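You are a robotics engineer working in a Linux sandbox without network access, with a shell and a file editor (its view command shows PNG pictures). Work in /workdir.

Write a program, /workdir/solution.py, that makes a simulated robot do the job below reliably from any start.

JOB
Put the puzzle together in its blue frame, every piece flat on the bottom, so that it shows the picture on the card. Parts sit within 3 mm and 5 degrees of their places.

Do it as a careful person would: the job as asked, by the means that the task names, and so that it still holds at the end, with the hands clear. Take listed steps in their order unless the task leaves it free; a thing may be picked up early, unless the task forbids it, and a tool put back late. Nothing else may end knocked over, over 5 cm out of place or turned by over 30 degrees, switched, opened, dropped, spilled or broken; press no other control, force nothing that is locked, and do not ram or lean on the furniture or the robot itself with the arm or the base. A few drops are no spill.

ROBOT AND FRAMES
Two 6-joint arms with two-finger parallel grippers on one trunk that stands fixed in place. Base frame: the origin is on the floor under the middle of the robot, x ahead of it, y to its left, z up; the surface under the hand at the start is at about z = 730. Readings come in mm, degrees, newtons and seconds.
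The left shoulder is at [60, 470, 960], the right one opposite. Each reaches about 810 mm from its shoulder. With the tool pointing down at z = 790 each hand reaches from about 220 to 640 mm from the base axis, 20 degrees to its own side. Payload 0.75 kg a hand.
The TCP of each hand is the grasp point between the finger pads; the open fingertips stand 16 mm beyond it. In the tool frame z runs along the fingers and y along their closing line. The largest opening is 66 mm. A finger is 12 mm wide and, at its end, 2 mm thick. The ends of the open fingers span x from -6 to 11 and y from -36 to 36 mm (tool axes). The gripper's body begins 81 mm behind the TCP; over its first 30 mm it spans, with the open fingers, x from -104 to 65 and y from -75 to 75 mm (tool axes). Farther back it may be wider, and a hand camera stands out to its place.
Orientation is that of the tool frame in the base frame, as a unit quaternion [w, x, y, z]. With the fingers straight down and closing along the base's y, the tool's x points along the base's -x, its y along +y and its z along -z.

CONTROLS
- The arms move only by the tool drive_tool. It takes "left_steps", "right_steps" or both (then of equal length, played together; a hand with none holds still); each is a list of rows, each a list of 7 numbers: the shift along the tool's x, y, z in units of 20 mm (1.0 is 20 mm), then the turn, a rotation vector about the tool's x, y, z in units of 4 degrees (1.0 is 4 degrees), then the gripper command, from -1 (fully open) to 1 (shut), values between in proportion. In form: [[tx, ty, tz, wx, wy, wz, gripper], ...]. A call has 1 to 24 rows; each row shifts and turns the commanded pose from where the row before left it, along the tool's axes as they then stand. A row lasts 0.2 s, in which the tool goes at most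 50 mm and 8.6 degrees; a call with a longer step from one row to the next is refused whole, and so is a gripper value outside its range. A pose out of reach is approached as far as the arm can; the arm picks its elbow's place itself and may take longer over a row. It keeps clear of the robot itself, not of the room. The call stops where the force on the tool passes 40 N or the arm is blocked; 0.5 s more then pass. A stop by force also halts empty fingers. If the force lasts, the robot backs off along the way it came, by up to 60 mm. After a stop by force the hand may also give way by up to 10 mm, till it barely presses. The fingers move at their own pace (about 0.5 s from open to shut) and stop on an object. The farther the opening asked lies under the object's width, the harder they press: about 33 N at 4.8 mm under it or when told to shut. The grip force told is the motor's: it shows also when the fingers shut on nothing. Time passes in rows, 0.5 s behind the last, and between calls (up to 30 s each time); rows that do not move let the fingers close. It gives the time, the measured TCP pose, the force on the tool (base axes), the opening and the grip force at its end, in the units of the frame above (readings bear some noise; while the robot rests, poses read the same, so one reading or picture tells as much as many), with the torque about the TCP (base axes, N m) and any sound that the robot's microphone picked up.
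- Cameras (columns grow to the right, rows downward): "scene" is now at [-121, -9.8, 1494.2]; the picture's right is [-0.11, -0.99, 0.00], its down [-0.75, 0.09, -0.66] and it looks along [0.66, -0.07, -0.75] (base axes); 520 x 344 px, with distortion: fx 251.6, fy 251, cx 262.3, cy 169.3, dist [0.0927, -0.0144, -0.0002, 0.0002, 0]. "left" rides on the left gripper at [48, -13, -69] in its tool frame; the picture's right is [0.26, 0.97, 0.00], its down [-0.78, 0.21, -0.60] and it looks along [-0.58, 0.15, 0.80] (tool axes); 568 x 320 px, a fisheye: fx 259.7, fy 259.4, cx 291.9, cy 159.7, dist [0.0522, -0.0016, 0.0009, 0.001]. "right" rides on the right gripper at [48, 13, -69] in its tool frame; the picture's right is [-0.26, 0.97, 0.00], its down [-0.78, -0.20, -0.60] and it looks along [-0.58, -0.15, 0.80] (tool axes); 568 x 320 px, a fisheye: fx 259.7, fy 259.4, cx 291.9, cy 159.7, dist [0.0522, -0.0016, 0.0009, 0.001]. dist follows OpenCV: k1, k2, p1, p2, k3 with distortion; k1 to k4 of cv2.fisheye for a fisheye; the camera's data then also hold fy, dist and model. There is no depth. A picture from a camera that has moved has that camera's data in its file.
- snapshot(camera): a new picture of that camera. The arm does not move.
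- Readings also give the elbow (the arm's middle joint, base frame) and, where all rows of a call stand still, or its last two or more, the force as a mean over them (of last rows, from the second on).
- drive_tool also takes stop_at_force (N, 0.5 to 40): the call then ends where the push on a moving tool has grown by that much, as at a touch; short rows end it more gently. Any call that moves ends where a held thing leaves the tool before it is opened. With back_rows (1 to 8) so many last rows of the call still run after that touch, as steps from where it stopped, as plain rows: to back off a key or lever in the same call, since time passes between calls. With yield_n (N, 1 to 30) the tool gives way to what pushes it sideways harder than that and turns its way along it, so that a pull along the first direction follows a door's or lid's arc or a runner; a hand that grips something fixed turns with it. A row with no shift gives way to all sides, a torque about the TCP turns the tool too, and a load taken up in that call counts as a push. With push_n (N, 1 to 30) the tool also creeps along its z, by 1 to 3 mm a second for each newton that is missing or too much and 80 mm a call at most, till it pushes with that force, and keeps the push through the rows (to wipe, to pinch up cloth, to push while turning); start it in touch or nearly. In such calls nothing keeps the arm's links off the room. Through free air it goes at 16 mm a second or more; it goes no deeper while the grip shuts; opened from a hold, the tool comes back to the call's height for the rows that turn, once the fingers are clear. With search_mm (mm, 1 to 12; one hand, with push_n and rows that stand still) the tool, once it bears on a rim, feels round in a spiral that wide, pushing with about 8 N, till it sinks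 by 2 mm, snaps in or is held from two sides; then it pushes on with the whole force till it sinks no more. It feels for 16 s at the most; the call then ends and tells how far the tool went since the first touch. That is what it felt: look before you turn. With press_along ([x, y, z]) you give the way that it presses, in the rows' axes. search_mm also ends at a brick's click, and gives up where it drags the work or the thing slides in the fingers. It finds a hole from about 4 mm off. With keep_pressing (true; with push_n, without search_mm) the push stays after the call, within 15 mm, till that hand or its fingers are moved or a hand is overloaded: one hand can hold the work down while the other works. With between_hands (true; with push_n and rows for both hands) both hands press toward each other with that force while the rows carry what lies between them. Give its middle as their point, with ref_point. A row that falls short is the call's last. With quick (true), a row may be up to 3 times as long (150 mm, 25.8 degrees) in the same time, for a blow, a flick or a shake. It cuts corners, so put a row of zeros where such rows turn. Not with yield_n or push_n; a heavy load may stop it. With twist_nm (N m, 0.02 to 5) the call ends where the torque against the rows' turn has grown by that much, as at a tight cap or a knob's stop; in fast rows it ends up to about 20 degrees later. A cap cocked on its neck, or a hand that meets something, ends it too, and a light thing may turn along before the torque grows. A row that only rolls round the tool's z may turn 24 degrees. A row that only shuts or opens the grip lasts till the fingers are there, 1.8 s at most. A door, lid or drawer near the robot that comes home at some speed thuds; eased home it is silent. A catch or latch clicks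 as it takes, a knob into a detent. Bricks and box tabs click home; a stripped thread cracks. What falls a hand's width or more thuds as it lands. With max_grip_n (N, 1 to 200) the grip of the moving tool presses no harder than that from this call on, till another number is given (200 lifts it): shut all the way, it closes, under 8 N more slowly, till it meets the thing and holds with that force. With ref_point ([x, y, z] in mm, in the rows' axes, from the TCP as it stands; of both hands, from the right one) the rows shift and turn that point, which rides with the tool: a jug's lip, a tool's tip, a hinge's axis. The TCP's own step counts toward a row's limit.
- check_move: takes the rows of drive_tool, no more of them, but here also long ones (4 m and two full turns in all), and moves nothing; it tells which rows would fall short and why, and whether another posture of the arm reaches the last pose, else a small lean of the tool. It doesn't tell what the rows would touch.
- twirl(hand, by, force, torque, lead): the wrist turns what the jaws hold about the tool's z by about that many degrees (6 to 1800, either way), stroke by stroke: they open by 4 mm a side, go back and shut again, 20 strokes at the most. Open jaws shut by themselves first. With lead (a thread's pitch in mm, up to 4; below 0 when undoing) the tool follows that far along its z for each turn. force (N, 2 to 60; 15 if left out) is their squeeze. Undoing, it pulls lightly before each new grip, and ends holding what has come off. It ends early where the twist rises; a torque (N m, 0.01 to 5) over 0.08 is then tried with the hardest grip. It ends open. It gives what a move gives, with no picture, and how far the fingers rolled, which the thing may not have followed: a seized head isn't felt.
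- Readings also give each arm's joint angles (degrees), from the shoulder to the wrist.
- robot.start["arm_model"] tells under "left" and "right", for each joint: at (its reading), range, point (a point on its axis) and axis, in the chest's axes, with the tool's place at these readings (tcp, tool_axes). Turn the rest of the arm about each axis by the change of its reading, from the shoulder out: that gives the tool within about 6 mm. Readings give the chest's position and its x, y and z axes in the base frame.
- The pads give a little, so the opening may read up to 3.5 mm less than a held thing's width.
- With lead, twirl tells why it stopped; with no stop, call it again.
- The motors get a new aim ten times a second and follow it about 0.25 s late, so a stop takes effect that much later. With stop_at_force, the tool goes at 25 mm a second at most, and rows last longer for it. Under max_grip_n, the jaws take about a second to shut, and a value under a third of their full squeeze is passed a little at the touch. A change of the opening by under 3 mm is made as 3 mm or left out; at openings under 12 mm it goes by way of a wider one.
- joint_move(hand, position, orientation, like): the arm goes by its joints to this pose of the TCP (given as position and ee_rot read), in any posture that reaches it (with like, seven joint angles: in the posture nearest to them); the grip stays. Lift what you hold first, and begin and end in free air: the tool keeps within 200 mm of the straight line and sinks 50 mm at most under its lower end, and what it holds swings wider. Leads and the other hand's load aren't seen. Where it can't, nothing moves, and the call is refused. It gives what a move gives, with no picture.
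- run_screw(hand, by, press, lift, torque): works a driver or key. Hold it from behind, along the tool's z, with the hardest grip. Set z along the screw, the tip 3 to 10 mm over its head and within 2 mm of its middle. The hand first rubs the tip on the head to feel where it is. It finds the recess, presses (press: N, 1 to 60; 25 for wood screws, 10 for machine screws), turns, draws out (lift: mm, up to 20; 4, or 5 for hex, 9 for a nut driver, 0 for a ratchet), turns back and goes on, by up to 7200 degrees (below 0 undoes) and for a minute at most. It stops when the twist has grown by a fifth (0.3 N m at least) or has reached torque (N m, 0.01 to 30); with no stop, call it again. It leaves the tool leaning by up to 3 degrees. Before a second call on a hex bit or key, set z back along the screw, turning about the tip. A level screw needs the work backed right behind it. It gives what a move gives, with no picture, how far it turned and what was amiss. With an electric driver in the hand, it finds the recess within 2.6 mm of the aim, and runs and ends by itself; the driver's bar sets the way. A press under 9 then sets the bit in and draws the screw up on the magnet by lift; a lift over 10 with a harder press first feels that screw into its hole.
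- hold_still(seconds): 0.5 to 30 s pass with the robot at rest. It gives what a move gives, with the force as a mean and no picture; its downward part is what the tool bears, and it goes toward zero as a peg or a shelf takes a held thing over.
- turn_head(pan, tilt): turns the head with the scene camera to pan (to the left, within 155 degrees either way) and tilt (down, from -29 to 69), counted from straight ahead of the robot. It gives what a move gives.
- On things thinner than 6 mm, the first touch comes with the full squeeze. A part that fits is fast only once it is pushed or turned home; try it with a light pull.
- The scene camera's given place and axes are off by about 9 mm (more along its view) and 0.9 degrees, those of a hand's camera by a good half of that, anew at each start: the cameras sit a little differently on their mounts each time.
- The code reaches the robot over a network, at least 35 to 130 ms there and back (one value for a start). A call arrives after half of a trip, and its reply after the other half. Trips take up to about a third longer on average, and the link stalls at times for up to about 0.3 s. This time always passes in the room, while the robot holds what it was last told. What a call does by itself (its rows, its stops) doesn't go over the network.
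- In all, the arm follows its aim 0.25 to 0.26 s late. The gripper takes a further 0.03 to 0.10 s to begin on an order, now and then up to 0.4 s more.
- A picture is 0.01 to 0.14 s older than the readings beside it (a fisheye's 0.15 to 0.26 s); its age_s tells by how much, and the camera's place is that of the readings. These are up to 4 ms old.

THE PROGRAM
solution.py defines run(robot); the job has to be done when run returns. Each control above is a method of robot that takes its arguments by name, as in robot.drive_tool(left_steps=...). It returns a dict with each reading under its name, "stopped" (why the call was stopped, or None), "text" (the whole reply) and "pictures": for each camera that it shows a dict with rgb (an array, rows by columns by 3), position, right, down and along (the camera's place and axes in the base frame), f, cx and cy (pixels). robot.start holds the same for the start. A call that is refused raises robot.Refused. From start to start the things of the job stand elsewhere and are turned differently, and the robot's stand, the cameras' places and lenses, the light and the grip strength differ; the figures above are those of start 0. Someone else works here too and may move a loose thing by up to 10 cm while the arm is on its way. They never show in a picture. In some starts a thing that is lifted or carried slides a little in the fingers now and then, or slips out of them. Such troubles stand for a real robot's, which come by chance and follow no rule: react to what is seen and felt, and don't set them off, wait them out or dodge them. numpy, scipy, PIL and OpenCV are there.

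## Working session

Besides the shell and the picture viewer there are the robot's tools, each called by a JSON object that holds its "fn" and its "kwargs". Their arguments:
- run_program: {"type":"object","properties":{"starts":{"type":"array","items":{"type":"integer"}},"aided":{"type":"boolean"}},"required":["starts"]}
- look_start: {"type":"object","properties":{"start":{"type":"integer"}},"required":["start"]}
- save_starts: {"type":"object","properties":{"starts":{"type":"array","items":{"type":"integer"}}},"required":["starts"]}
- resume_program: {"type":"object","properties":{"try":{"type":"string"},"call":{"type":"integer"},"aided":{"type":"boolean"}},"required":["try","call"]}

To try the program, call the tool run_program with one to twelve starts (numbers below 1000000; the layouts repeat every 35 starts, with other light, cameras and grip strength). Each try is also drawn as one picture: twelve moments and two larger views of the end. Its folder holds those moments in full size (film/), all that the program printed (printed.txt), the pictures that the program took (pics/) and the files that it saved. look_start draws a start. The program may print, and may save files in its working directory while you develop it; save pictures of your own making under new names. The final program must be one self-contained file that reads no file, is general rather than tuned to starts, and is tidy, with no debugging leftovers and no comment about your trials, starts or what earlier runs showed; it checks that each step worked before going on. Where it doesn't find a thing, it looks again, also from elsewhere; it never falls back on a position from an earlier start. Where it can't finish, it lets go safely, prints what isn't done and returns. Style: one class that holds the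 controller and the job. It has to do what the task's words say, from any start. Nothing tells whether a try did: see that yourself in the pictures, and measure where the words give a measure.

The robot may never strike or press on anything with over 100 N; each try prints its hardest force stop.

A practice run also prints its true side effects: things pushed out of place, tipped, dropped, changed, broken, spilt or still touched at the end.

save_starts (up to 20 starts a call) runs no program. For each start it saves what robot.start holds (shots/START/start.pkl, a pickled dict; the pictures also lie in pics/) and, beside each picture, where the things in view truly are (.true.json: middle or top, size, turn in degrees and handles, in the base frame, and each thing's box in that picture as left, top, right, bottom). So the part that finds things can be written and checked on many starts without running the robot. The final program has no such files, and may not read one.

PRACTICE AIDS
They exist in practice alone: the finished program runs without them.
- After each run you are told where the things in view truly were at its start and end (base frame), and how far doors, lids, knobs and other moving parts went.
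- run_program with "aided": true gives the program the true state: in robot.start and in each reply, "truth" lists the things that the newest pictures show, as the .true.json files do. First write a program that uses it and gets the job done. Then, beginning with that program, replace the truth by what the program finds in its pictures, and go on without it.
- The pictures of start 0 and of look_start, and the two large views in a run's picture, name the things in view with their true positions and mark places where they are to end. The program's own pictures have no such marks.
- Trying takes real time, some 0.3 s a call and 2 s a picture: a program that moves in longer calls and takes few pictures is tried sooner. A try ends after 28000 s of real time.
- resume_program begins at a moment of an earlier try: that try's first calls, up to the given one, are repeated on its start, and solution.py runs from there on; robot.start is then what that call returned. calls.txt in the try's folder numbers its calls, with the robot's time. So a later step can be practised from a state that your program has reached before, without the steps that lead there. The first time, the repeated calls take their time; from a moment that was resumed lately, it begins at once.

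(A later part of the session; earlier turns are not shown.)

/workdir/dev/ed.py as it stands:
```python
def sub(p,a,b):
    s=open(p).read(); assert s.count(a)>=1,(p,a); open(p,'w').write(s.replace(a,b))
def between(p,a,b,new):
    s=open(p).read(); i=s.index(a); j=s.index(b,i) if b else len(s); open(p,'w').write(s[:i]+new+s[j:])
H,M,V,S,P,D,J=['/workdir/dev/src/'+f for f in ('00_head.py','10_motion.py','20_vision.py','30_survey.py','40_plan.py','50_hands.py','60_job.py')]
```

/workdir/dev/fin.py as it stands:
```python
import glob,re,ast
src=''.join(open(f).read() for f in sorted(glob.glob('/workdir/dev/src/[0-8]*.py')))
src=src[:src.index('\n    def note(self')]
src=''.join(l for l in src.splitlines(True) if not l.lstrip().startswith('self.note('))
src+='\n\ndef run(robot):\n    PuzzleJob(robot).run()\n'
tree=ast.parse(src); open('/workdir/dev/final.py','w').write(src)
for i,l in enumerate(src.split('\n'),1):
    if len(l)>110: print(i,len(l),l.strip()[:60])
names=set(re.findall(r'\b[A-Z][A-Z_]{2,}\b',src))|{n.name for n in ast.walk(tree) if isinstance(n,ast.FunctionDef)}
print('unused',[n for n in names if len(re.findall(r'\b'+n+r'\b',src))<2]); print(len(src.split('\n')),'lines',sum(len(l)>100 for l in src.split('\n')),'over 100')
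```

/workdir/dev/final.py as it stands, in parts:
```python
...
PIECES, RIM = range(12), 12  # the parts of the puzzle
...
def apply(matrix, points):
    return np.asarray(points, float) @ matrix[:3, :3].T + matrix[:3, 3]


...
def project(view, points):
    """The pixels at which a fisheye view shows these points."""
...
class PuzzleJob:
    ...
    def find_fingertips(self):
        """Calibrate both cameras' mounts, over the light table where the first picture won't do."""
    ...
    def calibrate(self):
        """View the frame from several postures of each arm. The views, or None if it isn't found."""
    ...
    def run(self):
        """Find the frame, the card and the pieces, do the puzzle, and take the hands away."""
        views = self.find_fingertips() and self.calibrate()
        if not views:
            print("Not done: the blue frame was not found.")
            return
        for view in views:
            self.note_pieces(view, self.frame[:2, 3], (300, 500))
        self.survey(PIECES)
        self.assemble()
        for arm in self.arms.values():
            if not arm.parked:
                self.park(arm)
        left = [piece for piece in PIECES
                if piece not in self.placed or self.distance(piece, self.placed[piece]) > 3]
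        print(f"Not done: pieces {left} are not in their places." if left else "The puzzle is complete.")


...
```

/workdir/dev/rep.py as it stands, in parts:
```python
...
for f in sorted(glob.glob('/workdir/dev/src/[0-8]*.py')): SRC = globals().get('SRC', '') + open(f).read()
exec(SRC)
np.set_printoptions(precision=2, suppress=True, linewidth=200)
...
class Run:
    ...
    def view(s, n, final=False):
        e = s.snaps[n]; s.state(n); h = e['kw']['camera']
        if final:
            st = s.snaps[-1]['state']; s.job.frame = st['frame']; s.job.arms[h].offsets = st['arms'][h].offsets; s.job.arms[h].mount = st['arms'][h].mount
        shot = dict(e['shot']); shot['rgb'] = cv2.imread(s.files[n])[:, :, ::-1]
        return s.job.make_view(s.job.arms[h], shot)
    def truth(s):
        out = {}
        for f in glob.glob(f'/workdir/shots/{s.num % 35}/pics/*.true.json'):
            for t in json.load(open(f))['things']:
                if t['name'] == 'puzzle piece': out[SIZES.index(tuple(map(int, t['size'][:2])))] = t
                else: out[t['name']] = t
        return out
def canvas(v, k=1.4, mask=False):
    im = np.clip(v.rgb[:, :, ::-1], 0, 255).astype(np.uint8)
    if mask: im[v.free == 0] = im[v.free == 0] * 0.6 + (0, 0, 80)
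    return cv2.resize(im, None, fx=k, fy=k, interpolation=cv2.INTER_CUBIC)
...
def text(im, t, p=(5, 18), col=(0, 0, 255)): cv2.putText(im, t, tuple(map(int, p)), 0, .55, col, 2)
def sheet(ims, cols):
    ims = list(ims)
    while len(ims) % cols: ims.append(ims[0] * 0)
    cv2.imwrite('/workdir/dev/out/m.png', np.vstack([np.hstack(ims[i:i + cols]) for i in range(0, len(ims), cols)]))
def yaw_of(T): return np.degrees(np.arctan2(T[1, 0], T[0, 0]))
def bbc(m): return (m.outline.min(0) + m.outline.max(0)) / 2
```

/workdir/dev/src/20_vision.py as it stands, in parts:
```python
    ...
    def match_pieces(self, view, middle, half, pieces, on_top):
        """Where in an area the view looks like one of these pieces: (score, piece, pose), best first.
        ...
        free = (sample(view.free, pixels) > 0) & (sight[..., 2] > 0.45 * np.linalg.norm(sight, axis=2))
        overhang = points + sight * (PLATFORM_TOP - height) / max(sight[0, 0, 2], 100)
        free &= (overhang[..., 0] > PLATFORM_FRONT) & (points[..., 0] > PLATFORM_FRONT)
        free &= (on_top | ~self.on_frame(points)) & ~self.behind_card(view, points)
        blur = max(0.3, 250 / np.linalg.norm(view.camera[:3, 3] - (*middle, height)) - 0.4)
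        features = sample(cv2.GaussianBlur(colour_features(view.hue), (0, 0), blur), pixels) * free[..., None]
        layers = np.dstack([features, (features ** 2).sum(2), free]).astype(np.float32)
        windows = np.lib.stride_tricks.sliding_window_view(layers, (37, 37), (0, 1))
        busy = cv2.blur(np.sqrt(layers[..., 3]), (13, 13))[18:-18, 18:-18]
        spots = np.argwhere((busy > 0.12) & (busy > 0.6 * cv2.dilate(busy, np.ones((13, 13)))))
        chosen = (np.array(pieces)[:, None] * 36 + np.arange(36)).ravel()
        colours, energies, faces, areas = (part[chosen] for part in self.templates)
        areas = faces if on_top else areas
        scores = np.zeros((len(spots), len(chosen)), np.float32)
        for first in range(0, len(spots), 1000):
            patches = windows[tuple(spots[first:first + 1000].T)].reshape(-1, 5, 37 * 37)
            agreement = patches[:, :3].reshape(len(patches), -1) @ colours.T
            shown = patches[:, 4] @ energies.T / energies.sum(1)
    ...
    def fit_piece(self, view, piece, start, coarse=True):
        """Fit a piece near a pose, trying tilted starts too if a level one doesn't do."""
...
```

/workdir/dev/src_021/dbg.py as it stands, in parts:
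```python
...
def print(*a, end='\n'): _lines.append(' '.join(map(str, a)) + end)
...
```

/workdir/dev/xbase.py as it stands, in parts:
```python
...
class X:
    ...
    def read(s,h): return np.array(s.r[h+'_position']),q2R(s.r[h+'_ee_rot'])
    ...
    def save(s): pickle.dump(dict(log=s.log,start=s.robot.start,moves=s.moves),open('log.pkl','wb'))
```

```bash
cd /workdir/dev; python sm.py 023 2>&1 | sed 's/np.float64//g; s/INSERT FAILED; //g' | cut -c1-210; grep -c DROP ../runs/023*/notes.txt | awk -F: '{s+=$2} END {print s, "drops"}'
```

```text
##### 023_start20 65.5 frame [ 383.44 -130.12 759.39] card True  n 12 weak {} | placed 12 cpu 28 sim 751.2 calls 650
   8r:2/4/0 9r:3/10/1 4l:2/6/1 10l*:2/0/0 10r:5/6/2 11r:2/8/1 5r:2/0/0 5r:2/0/0 5r:3/5/3 6r:2/0/0 6r:3/0/0 6r:2/6/1 7r:2/7/2 0l:3/8/1 1l*:2/0/0 1r:3/8/2 2l*:4/0/0 2r:2/7/1 3l*:4/0/0 3r:6/7/1 20
     276.9 5r 287.7 DROP 0 [1.78 0.12]; 294.3 295.5 GONE 44.8; 297.7 RECOVER 5 [385.17 -96.92 826.99] 
     299.1 5r 307.9 DROP 2 [39.21 -3.26]; 312.7 313.7 GONE 44.8; 316.4 RECOVER 5 [ 380.66 -130.33 825.39] 
     317.8 5r 353.6 DOUBTED [] 
     353.6 6r 364.9 DROP 1 [0.48 1.98]; 381.6 382.7 GONE 39.9; 385.1 RECOVER 6 [ 406.13 -156.62 828.12] 
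     386.5 6r 398.8 DROP 3 [-49.15 -44.47]; 403.5 404.6 GONE 39.9; 407.0 RECOVER 6 [ 316.19 -107.05 826.74]; 410.8 FALLEN 6 [(0.34), (0.18), (0.14),  
     412.7 6r 448.4 DOUBTED [] 
     699.0 3r 747.3 DOUBTED []; The puzzle is complete. 
##### 023_start23 65.8 frame [ 377.92 -121.42 759.29] card True  n 12 weak {5: 0.94} | placed 12 cpu 31 sim 762.0 calls 686
   8r:2/4/0 9r:2/8/1 10l*:2/0/0 10r:3/0/0 11r:2/8/4 4l:5/7/1 5r:2/6/1 6r:2/6/3 7l*:5/0/0 7r:4/8/2 0l:2/8/2 1l*:4/0/0 1r:2/0/0 1r:3/8/1 2l*:2/0/0 2r:3/0/0 2r:2/9/2 3l*:2/0/0 3r:2/0/0 3r:3/0/0 3r:2/9/4 21
     150.5 10r 168.8 DROP 0 [0.13 1.25]; 174.2 175.6 GONE 41.0; 177.9 RECOVER 10 [ 427.56 -148.97 818.73]; 184.2 DOUBTED [] 
     487.9 1r 500.1 DROP 0 [ 0.19 -1.12]; 512.1 513.4 GONE 46.1; 515.8 RECOVER 1 [332.61 -97.6 822.21]; 520.5 SEAT 1 [ 3.22 -2.07 7.74 8.97 10.05 0.29] 0.87 16.02 
     520.5 1r 554.6 DOUBTED [] 
     583.1 2r 598.6 DROP 2 [ 3.05 48.07]; 603.5 604.5 GONE 40.0; 606.5 RECOVER 2 [ 374.62 -149.67 829.02]; 607.9 FALLEN 2 [(0.86), (0.21), (0.15),  
     607.9 2r 643.9 DOUBTED [] 
     671.4 3r STOP  row 4 (right hand): the held thing left the tool; the commanded pose ; 684.3 GONE 43.4; 684.3 GIVE UP 3 
     686.9 3r 696.8 DROP 0 [-0.43 0.54]; 709.8 711.2 GONE 43.0; 713.4 RECOVER 3 [ 331.65 -194.99 823.53] 
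##### 023_start24 56.0 frame [ 380.65 -220.65 759.93] card True  n 12 weak {5: 0.97} | placed 12 cpu 26 sim 741.0 calls 638
   8r:2/5/0 9r:4/8/1 10l*:2/0/0 10r:3/0/0 10r:2/7/1 11r:2/0/0 11r:2/0/0 11r:0/0/0 11r:3/6/1 4r:5/6/1 5r:2/6/2 6r:5/6/1 7r:2/7/1 0r:2/11/3 1r*:4/0/0 1r:3/6/1 2l*:3/0/0 2r:6/7/1 3r:2/0/0 3r:2/8/1 20
     148.1 10r 165.8 DROP 1 [ 1.98 -0.51]; 179.1 180.3 GONE 40.9; 182.7 RECOVER 10 [ 428.85 -246.23 828.91] 
     184.1 10r 214.5 DOUBTED [] 
     214.5 11r 231.3 DROP 2 [ 8.72 -34.39]; 240.5 241.5 GONE 42.9; 243.9 RECOVER 11 [ 397.02 -306.56 828.91] 
     245.4 11r 254.7 DROP 1 [-0.62 -1.28]; 259.0 260.2 GONE 42.9; 262.5 RECOVER 11 [ 424.43 -294.32 827.82] 
     263.9 11r 266.6 ELSEWHERE [-1.68 0.97 1.02 -3.41 12.5 -0.72] 
     266.6 11r 300.1 DOUBTED [] 
     650.5 3r 662.0 DROP 2 [53.55 28.05]; 671.5 672.5 GONE 42.9; 674.8 RECOVER 3 [ 368.09 -347.14 829.4 ]; 680.9 DOUBTED [] 
##### 023_start25 53.8 frame [ 383.99 -230.24 760. ] card True  n 12 weak {5: 0.97} | placed 12 cpu 28 sim 663.5 calls 593
   8r:3/6/0 9r:2/7/1 10l*:3/0/0 10r:3/0/0 10r:2/8/2 11r:2/0/0 11r:3/6/1 4r:3/6/1 5r:2/8/2 6r:3/6/2 7r:2/6/1 0r:3/6/1 1l*:2/0/0 1r:2/8/1 2r:2/9/1 3l*:3/0/0 3r:3/6/1 17
     134.9 10r 153.1 DROP 3 [ 0.55 18.55]; 157.6 158.6 GONE 41.1; 160.8 RECOVER 10 [ 450.55 -255.08 831.02]; 162.1 FALLEN 10 []; 163.7 FALLEN 10 []; 167.1 FALLEN 10 [(0.22), (0.14)]; 172.2 FALLEN 10 [(0.1)]; 21
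     247.9 11r 256.9 DROP 3 [-15.84 -17.08]; 263.0 264.0 GONE 42.8; 266.2 RECOVER 11 [ 417.48 -289.41 826.65]; 267.5 FALLEN 11 [(0.92), (0.24), (0.09), np.float6 
     267.5 11r 297.4 DOUBTED [] 
     620.2 3r 659.6 DOUBTED []; The puzzle is complete. 
##### 023_start26 54.8 frame [ 388.27 -275.33 761.04] card True  n 12 weak {5: 0.95} | placed 12 cpu 30 sim 744.9 calls 706
   8r:3/5/0 9r:5/7/1 10l*:4/0/0 10r:6/9/1 11r:2/6/1 4r:3/0/0 4r:6/0/0 4r:2/7/1 5r:3/0/0 5r:3/7/3 6r:2/5/1 7r:2/0/0 7r:2/10/3 0r:4/9/1 1r*:3/0/0 1r:2/6/3 2l*:4/0/0 2l*:2/0/0 2l*:2/0/0 2r:2/0/0 2r:2/7/1 3r:4/8/2 
     227.3 4r STOP  row 11 (right hand): the held thing left the tool; the commanded pose; 241.6 242.8 GONE 39.7; 245.1 RECOVER 4 [ 321.46 -126.41 825.79]; 249.9 DOUBTED [] 
     249.9 4r 264.3 DROP 0 [-1.52 1.25]; 271.8 273.1 GONE 39.1; 275.5 RECOVER 4 [ 379.31 -197.46 823.72] 
     276.9 4r 307.8 DOUBTED [] 
     307.8 5r 325.1 DROP 1 [1.32 1.88]; 331.4 332.4 GONE 44.9; 335.2 RECOVER 5 [ 393.15 -242.23 829.96]; 336.6 FALLEN 5 [(0.09), (0.07), (0.09)] 
     339.1 5r 380.6 DOUBTED [] 
     408.1 7r 418.9 DROP 3 [ 2.58 57.33]; 428.9 429.9 GONE 44.9; 432.2 RECOVER 7 [ 442.62 -366.93 828.9 ]; 433.6 FALLEN 7 [(0.93)] 
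     433.6 7r 474.4 DOUBTED [] 
##### 023_start31 55.8 frame [ 429.84 -177.31 760.18] card True  n 12 weak {} | placed 12 cpu 28 sim 703.1 calls 606
   8r:2/6/0 9r:2/7/0 10l*:3/0/0 10r:2/8/2 11r:2/6/1 4r:4/6/1 5r:5/5/1 6r:2/0/0 6r:3/5/4 7r:5/0/0 7r:3/8/3 0r:2/7/0 1r*:2/0/0 1r:3/10/5 2l*:2/0/0 2r:4/0/0 2r:3/9/2 3r:2/8/2 18
     286.0 6r 296.9 DROP 2 [-58.73 -61.83]; 311.8 312.8 GONE 40.0; 315.2 RECOVER 6 [ 386.36 -144.02 827.63]; 316.7 FALLEN 6 [(0.32), (0.92), (0.19),  
     316.7 6r 357.6 DOUBTED [] 
     357.6 7r 370.5 DROP 0 [ 0.6 -0.87]; 382.7 383.9 GONE 45.1; 386.1 RECOVER 7 [ 426.2 -268.62 823.17] 
     387.5 7r 427.7 DOUBTED [] 
     581.7 2r 596.2 DROP 0 [-0.52 -0.66]; 608.6 610.0 GONE 40.0; 612.4 RECOVER 2 [ 374.57 -204.01 822.87] 
     613.8 2r 652.6 DOUBTED [] 
     652.6 3r 699.1 DOUBTED []; The puzzle is complete. 
##### 023_start32 80.0 frame [ 430.19 -125.43 760.63] card True  n 12 weak {} | placed 12 cpu 30 sim 759.4 calls 653
   8r:3/5/0 9r:4/6/1 10l*:4/0/0 10r:3/6/1 11r:2/9/1 4l:5/7/1 5r:2/5/1 6r:3/4/1 7r:2/8/2 0l:2/0/0 0r:2/0/0 0r:3/12/1 1l*:3/0/0 1r:3/6/2 2l*:4/0/0 2r:2/8/1 3l*:2/0/0 3r:4/0/0 3r:2/11/3 19
     410.8 0l 421.7 DROP 2 [-13.31 -67.13]; 434.5 435.5 GONE 39.9; 437.8 RECOVER 0 [310.81 -20.02 824.35]; 449.0 DOUBTED [] 
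     449.0 0r 464.7 DROP 1 [-1.65 1.76]; 469.5 470.7 GONE 39.5; 473.0 RECOVER 0 [388.21 -49.53 828.23] 
     474.4 0r 512.0 DOUBTED [] 
     678.9 3r 700.8 DROP 0 [-1.53 -0.12]; 706.2 707.6 GONE 42.9; 709.9 RECOVER 3 [ 358.64 -200.6 825.48]; 712.9 SEAT 3 [ 1.72 -0.55 7.27 7.67 11.01 -0.48] 0.84 15.17 
     712.9 3r 755.5 DOUBTED []; The puzzle is complete. 
##### 023_start33 77.2 frame [ 376.77 -126.32 761.47] card True  n 12 weak {5: 0.94} | placed 12 cpu 29 sim 726.2 calls 602
   8r:2/4/0 9r:2/6/1 10l*:5/0/0 10r:2/8/2 11r:2/7/1 4l:3/6/1 5r:2/4/1 6r:3/0/0 6r:2/5/2 7r:3/6/1 0l:2/7/1 1l*:2/0/0 1r:6/6/1 2l*:3/0/0 2r:5/0/0 2r:2/6/1 3l*:0/0/0 3l*:4/0/0 3r:2/8/1 19
     330.1 6r 343.8 DROP 3 [ 3.72 36.57]; 353.7 354.7 GONE 39.9; 357.3 RECOVER 6 [ 422.45 -158.24 824.99]; 358.7 FALLEN 6 [(0.14), (0.85), (0.15),  
     358.7 6r 391.5 DOUBTED [] 
     565.1 2r 584.1 DROP 2 [52.65 58.78]; 589.6 590.6 GONE 39.9; 593.1 RECOVER 2 [ 387.66 -204.49 829.59]; 594.6 FALLEN 2 [(0.88), (0.13), (0.1), ( 
     594.6 2r 630.0 DOUBTED [2]; 631.7 SEAT 2 [ 0.78 0.31 0.86 -1.19 0.1 -0.5 ] 0.89 1.39 
     636.4 3l* 647.2 ELSEWHERE [ 3.46 -60.47 0.74 0.73 0.36 -9.01] 
     673.1 3r 722.0 DOUBTED []; The puzzle is complete. 
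##### 023_start40 75.2 frame [ 479.54 -134.28 760.02] card True  n 12 weak {} | placed 12 cpu 31 sim 858.1 calls 755
   8r:6/4/0 9r:4/7/1 4l*:4/0/0 10l*:3/0/0 10r:4/0/0 10r:2/7/1 11r:4/0/0 11r:4/8/1 4r:6/8/1 5r:4/7/2 6r:5/6/2 7r:4/7/1 0l:2/0/0 0l:2/0/0 0r:4/6/1 1l*:8/0/0 1r:5/8/1 2l*:2/0/0 2r:8/8/1 3l*:4/0/0 3r:7/10/0 21
     103.7 9r 139.4 SEAT 9 [ 0.55 0.47 2.54 -0.62 4.07 0.16] 0.86 4.68; 139.4 PRESS 9; 158.8 DOUBTED [] 
     225.1 10r 239.1 DROP 1 [-0.84 0.56]; 252.4 253.5 GONE 41.0; 255.9 RECOVER 10 [ 526.54 -165.02 827.84] 
     257.3 10r 285.9 DOUBTED [] 
     285.9 11r 305.0 DROP 2 [12.32 55.1 ]; 314.2 315.4 GONE 42.9; 317.6 RECOVER 11 [ 581.31 -229.8 829.27]; 322.8 DOUBTED [] 
     521.2 0l 537.3 DROP 2 [-59.97 -6.58]; 550.1 551.0 GONE 40.0; 553.1 RECOVER 0 [426.44 18.54 826.94]; 564.4 DOUBTED [] 
     564.4 0l 578.8 DROP 0 [ 0.58 -0.75]; 583.4 584.7 GONE 40.0; 587.0 RECOVER 0 [427.53 -37.36 817.98] 
     594.7 0r 632.9 DOUBTED [] 
##### 023_start49 128.4 frame [ 383.88 -124.15 759.44] card True  n 11 weak {} | placed 12 cpu 32 sim 797.6 calls 667
   8r:3/6/0 9r:3/6/1 10l*:2/0/0 10r:2/9/0 11r:6/7/2 4l:4/7/1 5r:2/5/1 6r:2/5/1 7r:3/10/7 0l:3/0/0 0l:3/9/2 1l*:3/0/0 1r:4/11/2 2l*:4/0/0 2r:2/7/1 3l*:2/0/0 3r:3/8/1 17
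     503.4 0l 517.3 DROP 2 [-61.52 16.29]; 524.9 526.1 GONE 40.0; 529.4 RECOVER 0 [345.79 18.73 825.13]; 539.7 DOUBTED [] 
     748.2 3r 793.8 DOUBTED []; The puzzle is complete. 
##### 023_start62 77.2 frame [484.97 -77.46 760.83] card True  n 12 weak {10: 0.96} | placed 12 cpu 28 sim 701.6 calls 554
   8r:2/4/0 9r:2/11/0 4l:2/7/1 10l*:3/0/0 10r:3/8/1 11r:4/6/1 5r:2/4/1 6r:3/4/1 7r*:3/0/0 7r:2/6/1 0l:2/9/0 1l:2/13/1 2l*:3/0/0 2r:3/9/1 3l*:2/0/0 3r:3/8/1 16
     438.2 0l 472.5 SEAT 0 [ 0.92 0.42 1.62 2.55 1.05 -0.2 ] 0.89 3.1; 472.5 PRESS 0; 499.5 DOUBTED [] 
     649.4 3r 697.6 DOUBTED []; The puzzle is complete. 
##### 023_start91 75.5 frame [ 437.9 -173.28 761.51] card True  n 12 weak {} | placed 12 cpu 32 sim 734.7 calls 615
   8r:5/5/0 9r:3/7/1 4r:4/6/1 10l*:4/0/0 10r:3/8/1 11r:2/9/1 5r:4/5/1 6r:3/6/1 7r:2/7/1 0l*:4/0/0 0r:4/0/0 0r:2/8/1 1l*:2/0/0 1r:3/7/4 2l*:4/0/0 2r:3/6/1 3l*:0/0/0 3l*:4/0/0 3r:2/7/1 19
     174.1 10l* 192.2 held [-4.21 -0.26 0.57 1.15 0.54 -2.09] 0.95 
     420.0 0r 434.6 DROP 2 [ 51.15 -30.24]; 446.9 447.9 GONE 40.0; 450.3 RECOVER 0 [ 354.59 -143.04 829.75] 
     451.6 0r 483.2 DOUBTED [] 
     646.5 3l* 655.0 ELSEWHERE [ 1.51 18.08 0.26 0.02 -0.35 18.6 ] 
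     687.9 3r 730.7 DOUBTED []; The puzzle is complete. 
32 drops
```

```bash
cd /workdir/dev; grep -m1 card ../runs/023_start49/notes.txt | cut -c1-200; grep "== piece" ../runs/023_start49/notes.txt | cut -c1-90 | sed -n 6,13p; echo; awk '$1=="snap" {s=$2} $1>=158 && $1<=222 && $1!="snap" {print s, $0}' ../runs/023_start25/notes.txt | cut -c1-110 | head -12; echo; awk '$1=="snap" {s=$2} $1!="snap" && /== piece 2 /{c++} c>=1 && c<=3 && $1!="snap" {print s, $0}' ../runs/023_start26/notes.txt | grep -v " pick " | cut -c1-120 | head -24
```

```text
128.4 frame [ 383.88 -124.15  759.44] card True {7: 1.17, 8: 1.13, 10: 1.09, 9: 1.27, 11: 1.22, 6: 1.21, 4: 1.26, 0: 1.26, 3: 1.21, 1: 1.19, 2: 1.23}
297.2 == piece 4 left [0. 1.] 18.0 False [278.4   71.19 755.  ]
374.7 == piece 5 right [-1. -0.] 10.0 False [ 511.7  -503.7   752.69]
404.4 == piece 6 right [0. 1.] 10.0 False [ 361.11 -468.37  754.7 ]
438.8 == piece 7 right [-1. -0.] 10.0 False [ 508.66 -294.04  753.76]
503.4 == piece 0 left [-1. -0.] 0.0 False [280.06 153.38 754.23]
543.1 == piece 0 left [1. 0.] 10.0 False [344.36  13.87 761.89]
582.3 == piece 1 left [0. 1.] 10.0 True [418.5  170.92 755.12]
609.1 == piece 1 right [0. 1.] 18.0 False [309.63  67.72 754.6 ]

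53 158.6 GONE 41.1
54 158.6 GONE 41.1
54 160.8 RECOVER 10 [ 450.55 -255.08  831.02]
55 162.1 FALLEN 10 []
56 163.7 FALLEN 10 []
57 167.1 FALLEN 10 [np.float64(0.22), np.float64(0.14)]
58 172.2 FALLEN 10 [np.float64(0.1)]
71 217.5 frame [-0.42  1.06 -0.09  0.27  0.5   0.26] 0.96 480
71 217.5 CHECKED 8 [-0.36  0.79 -0.39  0.61 -0.34 -0.22] 0.96 [0.09 0.32 1.1  1.33 1.54 0.34] [-0.36  0.72 -0.
71 217.5 CHECKED 9 [-0.42  0.63 -0.26  0.74 -0.   -0.4 ] 0.95 [0.13 0.36 1.18 1.41 1.26 0.32] [-0.44  0.6  -0.
71 217.5 DOUBTED []
71 217.5 == piece 10 right [-1. -0.] 25.0 False [ 489.99 -137.95  760.53]

228 579.8 == piece 2 left [-1. -0.] 10.0 True [353.12 174.69 751.66]
233 591.5 shut 46.2 47.2
233 STOP  stopped in row 4 (left hand): the held thing left the tool; the commanded pose is now the measured one time_s:
234 593.6 GONE 40.5
234 593.6 GIVE UP 2
234 596.2 == piece 2 left [-1. -0.] 0.0 True [350.06 177.14 747.75]
237 604.9 shut 46.2 47.2
238 606.3 held [ 0.66 -2.81 -0.04  0.12  0.   -0.38] 0.78
238 STOP  stopped in row 4 (left hand): the held thing left the tool; the commanded pose is now the measured one time_s:
239 608.2 GONE 40.5
239 610.5 RECOVER 2 [345.6  157.88 815.61]
240 611.9 == piece 2 left [-1. -0.] 0.0 True [344.46 164.05 747.69]
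243 620.1 shut 46.2 47.2
244 621.5 held [ 0.58 -2.13 -0.25 -0.42  0.02 -0.15] 0.89
245 629.2 held [ 0.07  0.02 -0.07 -0.09 -0.04 -0.09] 0.96
```

```bash
cd /workdir/dev; cat > /tmp/a.py <<'E'
from rep import *
ims=[]
r=Run('023_start25'); j=r.job
for n in (55,56,57,58):
    v=r.view(n); im=canvas(v,1.0); text(im,f'25:{n}'); ims.append(im)
r=Run('023_start49'); j=r.job; pos=np.array([507,-501,754.]); c=[]
for n in range(0,40):
    v=r.view(n,final=True); u=project(v,pos[None])[0]; d=np.linalg.norm(v.camera[:3,3]-pos)
    if 20<u[0]<548 and 20<u[1]<300 and v.free[int(u[1]),int(u[0])] and d<400: c.append((d,n,u))
c.sort(key=lambda e:e[0])
for d,n,u in c[:5]:
    v=r.view(n,final=True); im=canvas(v,1.0); cv2.circle(im,tuple(u.astype(int).tolist()),40,(0,255,0),1); text(im,f'49:{n}'); ims.append(im)
    ms=j.match_pieces(v,pos[:2],(20,20),list(PIECES),False)
    print(n,int(d),[(round(a,2),b,round(float(j.fit_piece(v,b,T,a>0.75).support),2),round(float(j.fit_piece(v,b,T,True).support),2)) for a,b,T in ms][:3])
sheet(ims,3)
E
rm -f out/m.png; python < /tmp/a.py
```

```text
20 312 [(0.7, 5, 0.89, 0.89)]
19 337 [(0.67, 5, 0.92, 0.92)]
```

View /workdir/dev/out/m.png

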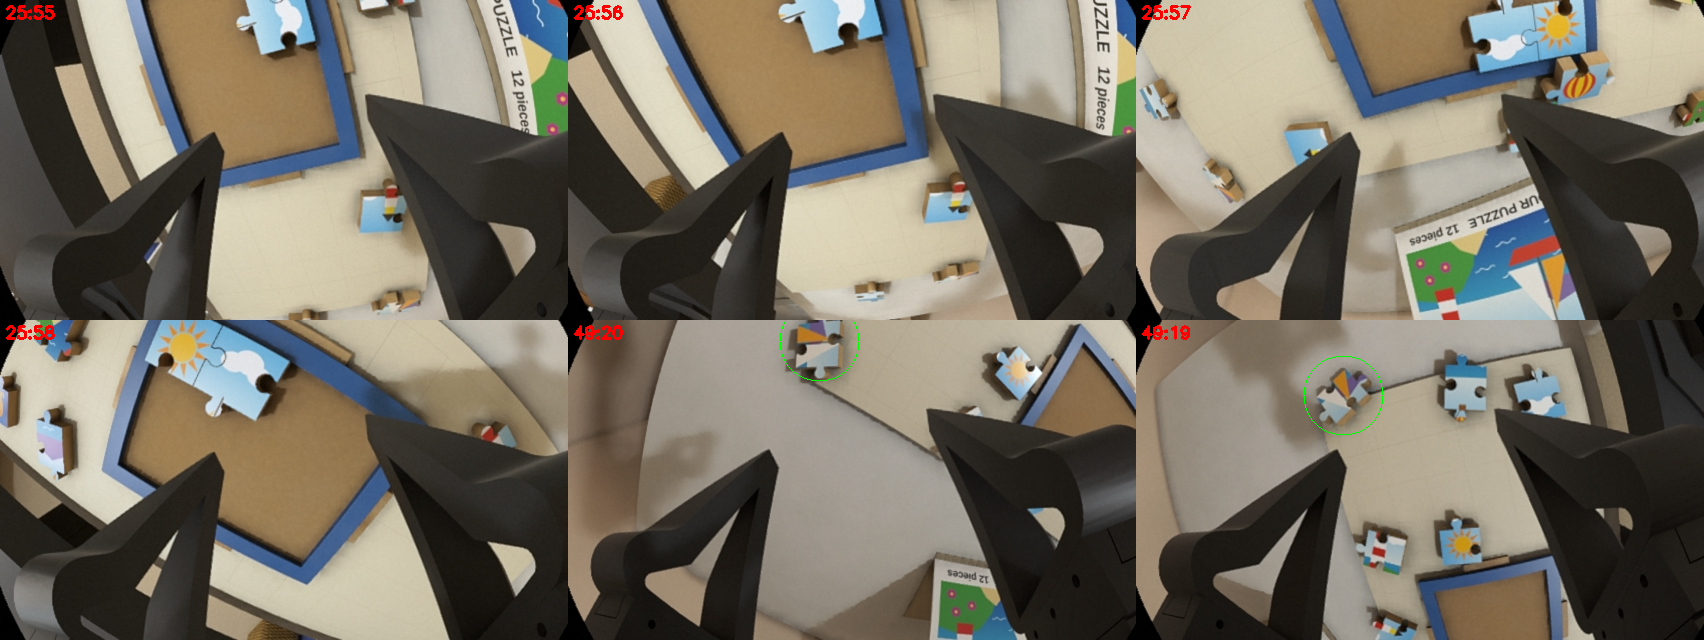

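```bash
cd /workdir/dev; nproc; cat > st1.py <<'E'
import os
os.environ['OMP_NUM_THREADS']=os.environ['OPENBLAS_NUM_THREADS']='1'
s=open('rep.py').read().replace("exec(SRC)","exec(SRC.replace('scores.max() > 0.66','scores.max() > 0.45'))")
exec(s); cv2.setNumThreads(1)
def work(d):
    r=Run(d.split('/')[-1]); j=r.job; out=[]
    notes=open(d+'/notes.txt').read().split('\n'); last=0
    for l in notes:
        if l.strip().startswith('snap'): last=int(l.split()[1])
        if ' card ' in l: break
    t=r.truth()
    if sum(i in t for i in PIECES)<12: return out
    card=r.snaps[-1]['state']['card']
    for n in range(max(1,last-13),last+1):
        v=r.view(n,final=True); j.card=card; j.placed={}
        for a,b,T in j.match_pieces(v,j.frame[:2,3],(300,500),list(PIECES),False):
            f=j.fit_piece(v,b,T,a>0.75); c=apply(f.pose,bbc(j.models[b]))
            ok=np.linalg.norm(c[:2]-t[b]['centre'][:2])<22 and abs((yaw_of(f.pose)-t[b]['yaw']+180)%360-180)<12
            out.append((r.num,n,b,a,f.support,f.count,ok,np.linalg.norm(v.camera[:3,3]-c)))
    return out
from multiprocessing import Pool
with Pool(os.cpu_count()) as p: R=np.array([x for o in p.map(work,sorted(glob.glob('/workdir/runs/02[123]*'))) for x in o],float)
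np.save('st1.npy',R); print(len(R))
E
timeout 570 python st1.py; cat > /tmp/a.py <<'E'
import numpy as np
R=np.load('st1.npy'); ok=R[:,6]>0
sb=[.45,.5,.55,.6,.66,.72,.8,1]; ub=[0,.35,.45,.55,.65,.75,1.5]
for name,m in(('true',ok),('false',~ok)): print(name); print(np.histogram2d(R[m,3],R[m,4],[sb,ub])[0].astype(int))
for p in range(12):
    best=[R[ok&(R[:,2]==p)&(R[:,0]==s),3].max(initial=0) for s in set(R[:,0])]; print(p,np.sort(best)[:4].round(2),np.median(best).round(2),end=' | ')
E
python /tmp/a.py
```

```text
2
5993
true
[[   3    2    0    0    2    2]
 [   4    2    4    2    2    1]
 [   3    3    1    3    4    5]
 [   6    7    3   12    7   36]
 [   7    3    9   19   24   66]
 [  24   20   26   31   32   85]
 [  25   69  102  162  185 1194]]
false
[[625  11   5   0   0   0]
 [631  18   5   1   1   0]
 [522  20  12   7   0   0]
 [499  41  13   9   9   2]
 [544  37  29  11   3   2]
 [406  70  31  37  11   1]
 [ 30  65  52  36   0   0]]
0 [0.9  0.9  0.92 0.92] 0.94 | 1 [0.89 0.91 0.91 0.92] 0.94 | 2 [0.9  0.91 0.91 0.92] 0.95 | 3 [0.91 0.92 0.93 0.93] 0.95 | 4 [0.92 0.93 0.94 0.94] 0.96 | 5 [0.64 0.66 0.67 0.68] 0.72 | 6 [0.72 0.74 0.77 0.82] 0.9 | 7 [0.84 0.85 0.86 0.88] 0.89 | 8 [0.81 0.83 0.83 0.84] 0.86 | 9 [0.68 0.81 0.85 0.87] 0.95 | 10 [0.75 0.82 0.84 0.84] 0.9 | 11 [0.93 0.93 0.93 0.94] 0.95 | 
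```

```bash
cd /workdir/dev; cat > /tmp/a.py <<'E'
base=open('rep.py').read()
for name,reps in (('now',[]),('all',[("(busy > 0.12) & (busy > 0.6 * cv2.dilate(busy, np.ones((13, 13))))","busy > 0.03")]),('wide',[("(13, 13))[18:-18","(19, 19))[18:-18"),("busy > 0.12","busy > 0.07")])):
    g={'REPS':reps}; exec(base.replace("exec(SRC)","\nfor a,b in REPS+[('scores.max() > 0.66','scores.max() > 0.45')]: SRC=SRC.replace(a,b)\nexec(SRC)"),g)
    import numpy as np,time
    R=np.load('st1.npy'); out=[]; T=0
    for s in (49,23,33,26,24,47,10,15,64,62):
        r=g['Run'](g['glob'].glob(f'/workdir/runs/02[23]_start{s}')[0].split('/')[-1]); j=r.job
        m=R[(R[:,0]==s)&(R[:,2]==5)&(R[:,6]>0)]
        if not len(m): continue
        n=int(m[m[:,3].argmax(),1]); v=r.view(n,final=True); j.placed={}
        t=time.time(); ms=j.match_pieces(v,j.frame[:2,3],(300,500),list(range(12)),False); T+=time.time()-t
        out.append(round(max([a for a,b,_ in ms if b==5],default=0),2))
    print(name,out,round(T,1))
E
python /tmp/a.py
```

```text
now [0.64, 0.68, 0.69, 0.69, 0.69, 0.68, 0.71, 0.69, 0.74, 0.71] 1.3
all [0.84, 0.86, 0.9, 0.85, 0.91, 0.9, 0.81, 0.71, 0.82, 0.84] 3.3
wide [0.84, 0.86, 0.9, 0.85, 0.91, 0.9, 0.81, 0.71, 0.82, 0.84] 1.4
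```

```bash
cd /workdir/dev; cat > /tmp/e.py <<'E'
from ed import *
sub(V,"(13, 13))[18:-18","(19, 19))[18:-18"); sub(V,"busy > 0.12","busy > 0.07")
E
python < /tmp/e.py; sed -i 's/> 0.45/> 0.6/' st1.py; timeout 570 python st1.py; cat > /tmp/a.py <<'E'
import numpy as np
R=np.load('st1.npy'); ok=R[:,6]>0
sb=[.6,.66,.72,.8,.86,1]; ub=[0,.35,.45,.55,.65,.75,1.5]
for name,m in(('true',ok),('false',~ok)): print(name); print(np.histogram2d(R[m,3],R[m,4],[sb,ub])[0].astype(int))
Q=R[:,3]+.3*R[:,4]
for p in range(12):
    best=[Q[ok&(R[:,2]==p)&(R[:,0]==s)].max(initial=0) for s in set(R[:,0])]; print(p,np.sort(best)[:3].round(2),np.median(best).round(2),'false max',Q[~ok&(R[:,2]==p)].max(initial=0).round(2))
E
python /tmp/a.py
```

```text
7208
true
[[   4    6    4    8   10   23]
 [   7    4    7   10   22   42]
 [  20   21   30   35   37   80]
 [  22   44   39   75   64  149]
 [   3   25   67   94  134 1145]]
false
[[2006   21   15    9    4    1]
 [1312   43   16    8    4    3]
 [1075   97   44   16    4    1]
 [ 101   43   29   13    0    0]
 [   6   47   38   20    0    1]]
0 [1.16 1.18 1.2 ] 1.23 false max 0.89
1 [1.07 1.09 1.1 ] 1.19 false max 0.92
2 [1.11 1.12 1.13] 1.21 false max 0.95
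3 [1.13 1.15 1.16] 1.21 false max 0.0
4 [1.17 1.21 1.22] 1.24 false max 0.9
5 [0.97 1.   1.  ] 1.15 false max 0.65
6 [1.09 1.14 1.14] 1.23 false max 1.12
7 [1.09 1.11 1.13] 1.16 false max 0.67
8 [0.99 1.01 1.03] 1.09 false max 0.91
9 [0.97 1.03 1.1 ] 1.24 false max 1.03
10 [0.86 0.96 0.96] 1.07 false max 0.85
11 [1.18 1.19 1.19] 1.22 false max 1.0
```

```bash
cd /workdir/dev; cat > /tmp/e.py <<'E'
from ed import *
sub(J,'''        views = self.find_fingertips() and self.calibrate()
        if not views:
            print("Not done: the blue frame was not found.")
            return
''','''        if not self.find_fingertips():
            print("Not done, no piece is in place: the cameras could not make out the fingertips.")
            return
        views = self.calibrate()
        if not views:
            print("Not done, no piece is in place: the blue frame was not found.")
            return
''')
E
python < /tmp/e.py; python fin.py; cp final.py ../solution.py; cd ..; python - <<'E'
import ast,pickle,types,builtins,symtable
src=open('solution.py').read(); tree=ast.parse(src)
print('classes',[n.name for n in tree.body if isinstance(n,ast.ClassDef)])
g={}; exec(src,g)
def walk(t):
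    for s in t.get_symbols():
        if s.is_global() and s.is_referenced() and s.get_name() not in g and not hasattr(builtins,s.get_name()): print('undefined',t.get_name(),s.get_name())
    for c in t.get_children(): walk(c)
walk(symtable.symtable(src,'s','exec'))
for f in ast.walk(tree):
    if isinstance(f,ast.FunctionDef):
        st={n.id for n in ast.walk(f) if isinstance(n,ast.Name) and isinstance(n.ctx,ast.Store)}|{a.arg for a in f.args.args}
        ld={n.id for n in ast.walk(f) if isinstance(n,ast.Name) and isinstance(n.ctx,ast.Load)}
        if st-ld-{'_','self'}: print('unused local',f.name,st-ld-{'_','self'})
attrs={n.attr for n in ast.walk(tree) if isinstance(n,ast.Attribute) and isinstance(n.value,ast.Name) and n.value.id=='self'}
job=g['PuzzleJob'](types.SimpleNamespace(start=pickle.load(open('shots/0/start.pkl','rb')))); print('missing attrs',[a for a in attrs if not hasattr(job,a)])
E
grep -n -i "note(\|print(\|open(\|pickle\|truth\|debug\|trial" solution.py; tail -32 solution.py
```

```text
unused ['BORDER_CONSTANT', '__init__', 'INTER_LINEAR']
1731 lines 91 over 100
classes ['PuzzleJob']
undefined top xs
undefined top half
undefined top zs
undefined top x
undefined top y
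undefined top z
unused local dark_edges {'edges'}
missing attrs []
1711:            print("Not done, no piece is in place: the cameras could not make out the fingertips.")
1715:            print("Not done, no piece is in place: the blue frame was not found.")
1726:        print(f"Not done: pieces {left} are not in their places." if left else "The puzzle is complete.")
                undisturbed &= self.move_piece(move[0], *move[1])
            else:
                return

    def loose_in_frame(self):
        """The loose pieces that lie in the frame or on top of it."""
        return [piece for piece in self.loose
                if (abs(apply(inverse(self.frame), self.centre_of(piece))[:2]) < RIM_OUTER).all()]

    def run(self):
        """Find the frame, the card and the pieces, do the puzzle, and take the hands away."""
        if not self.find_fingertips():
            print("Not done, no piece is in place: the cameras could not make out the fingertips.")
            return
        views = self.calibrate()
        if not views:
            print("Not done, no piece is in place: the blue frame was not found.")
            return
        for view in views:
            self.note_pieces(view, self.frame[:2, 3], (300, 500))
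        self.survey(PIECES)
        self.assemble()
        for arm in self.arms.values():
            if not arm.parked:
                self.park(arm)
        left = [piece for piece in PIECES
                if piece not in self.placed or self.distance(piece, self.placed[piece]) > 3]
        print(f"Not done: pieces {left} are not in their places." if left else "The puzzle is complete.")


def run(robot):
    PuzzleJob(robot).run()
```

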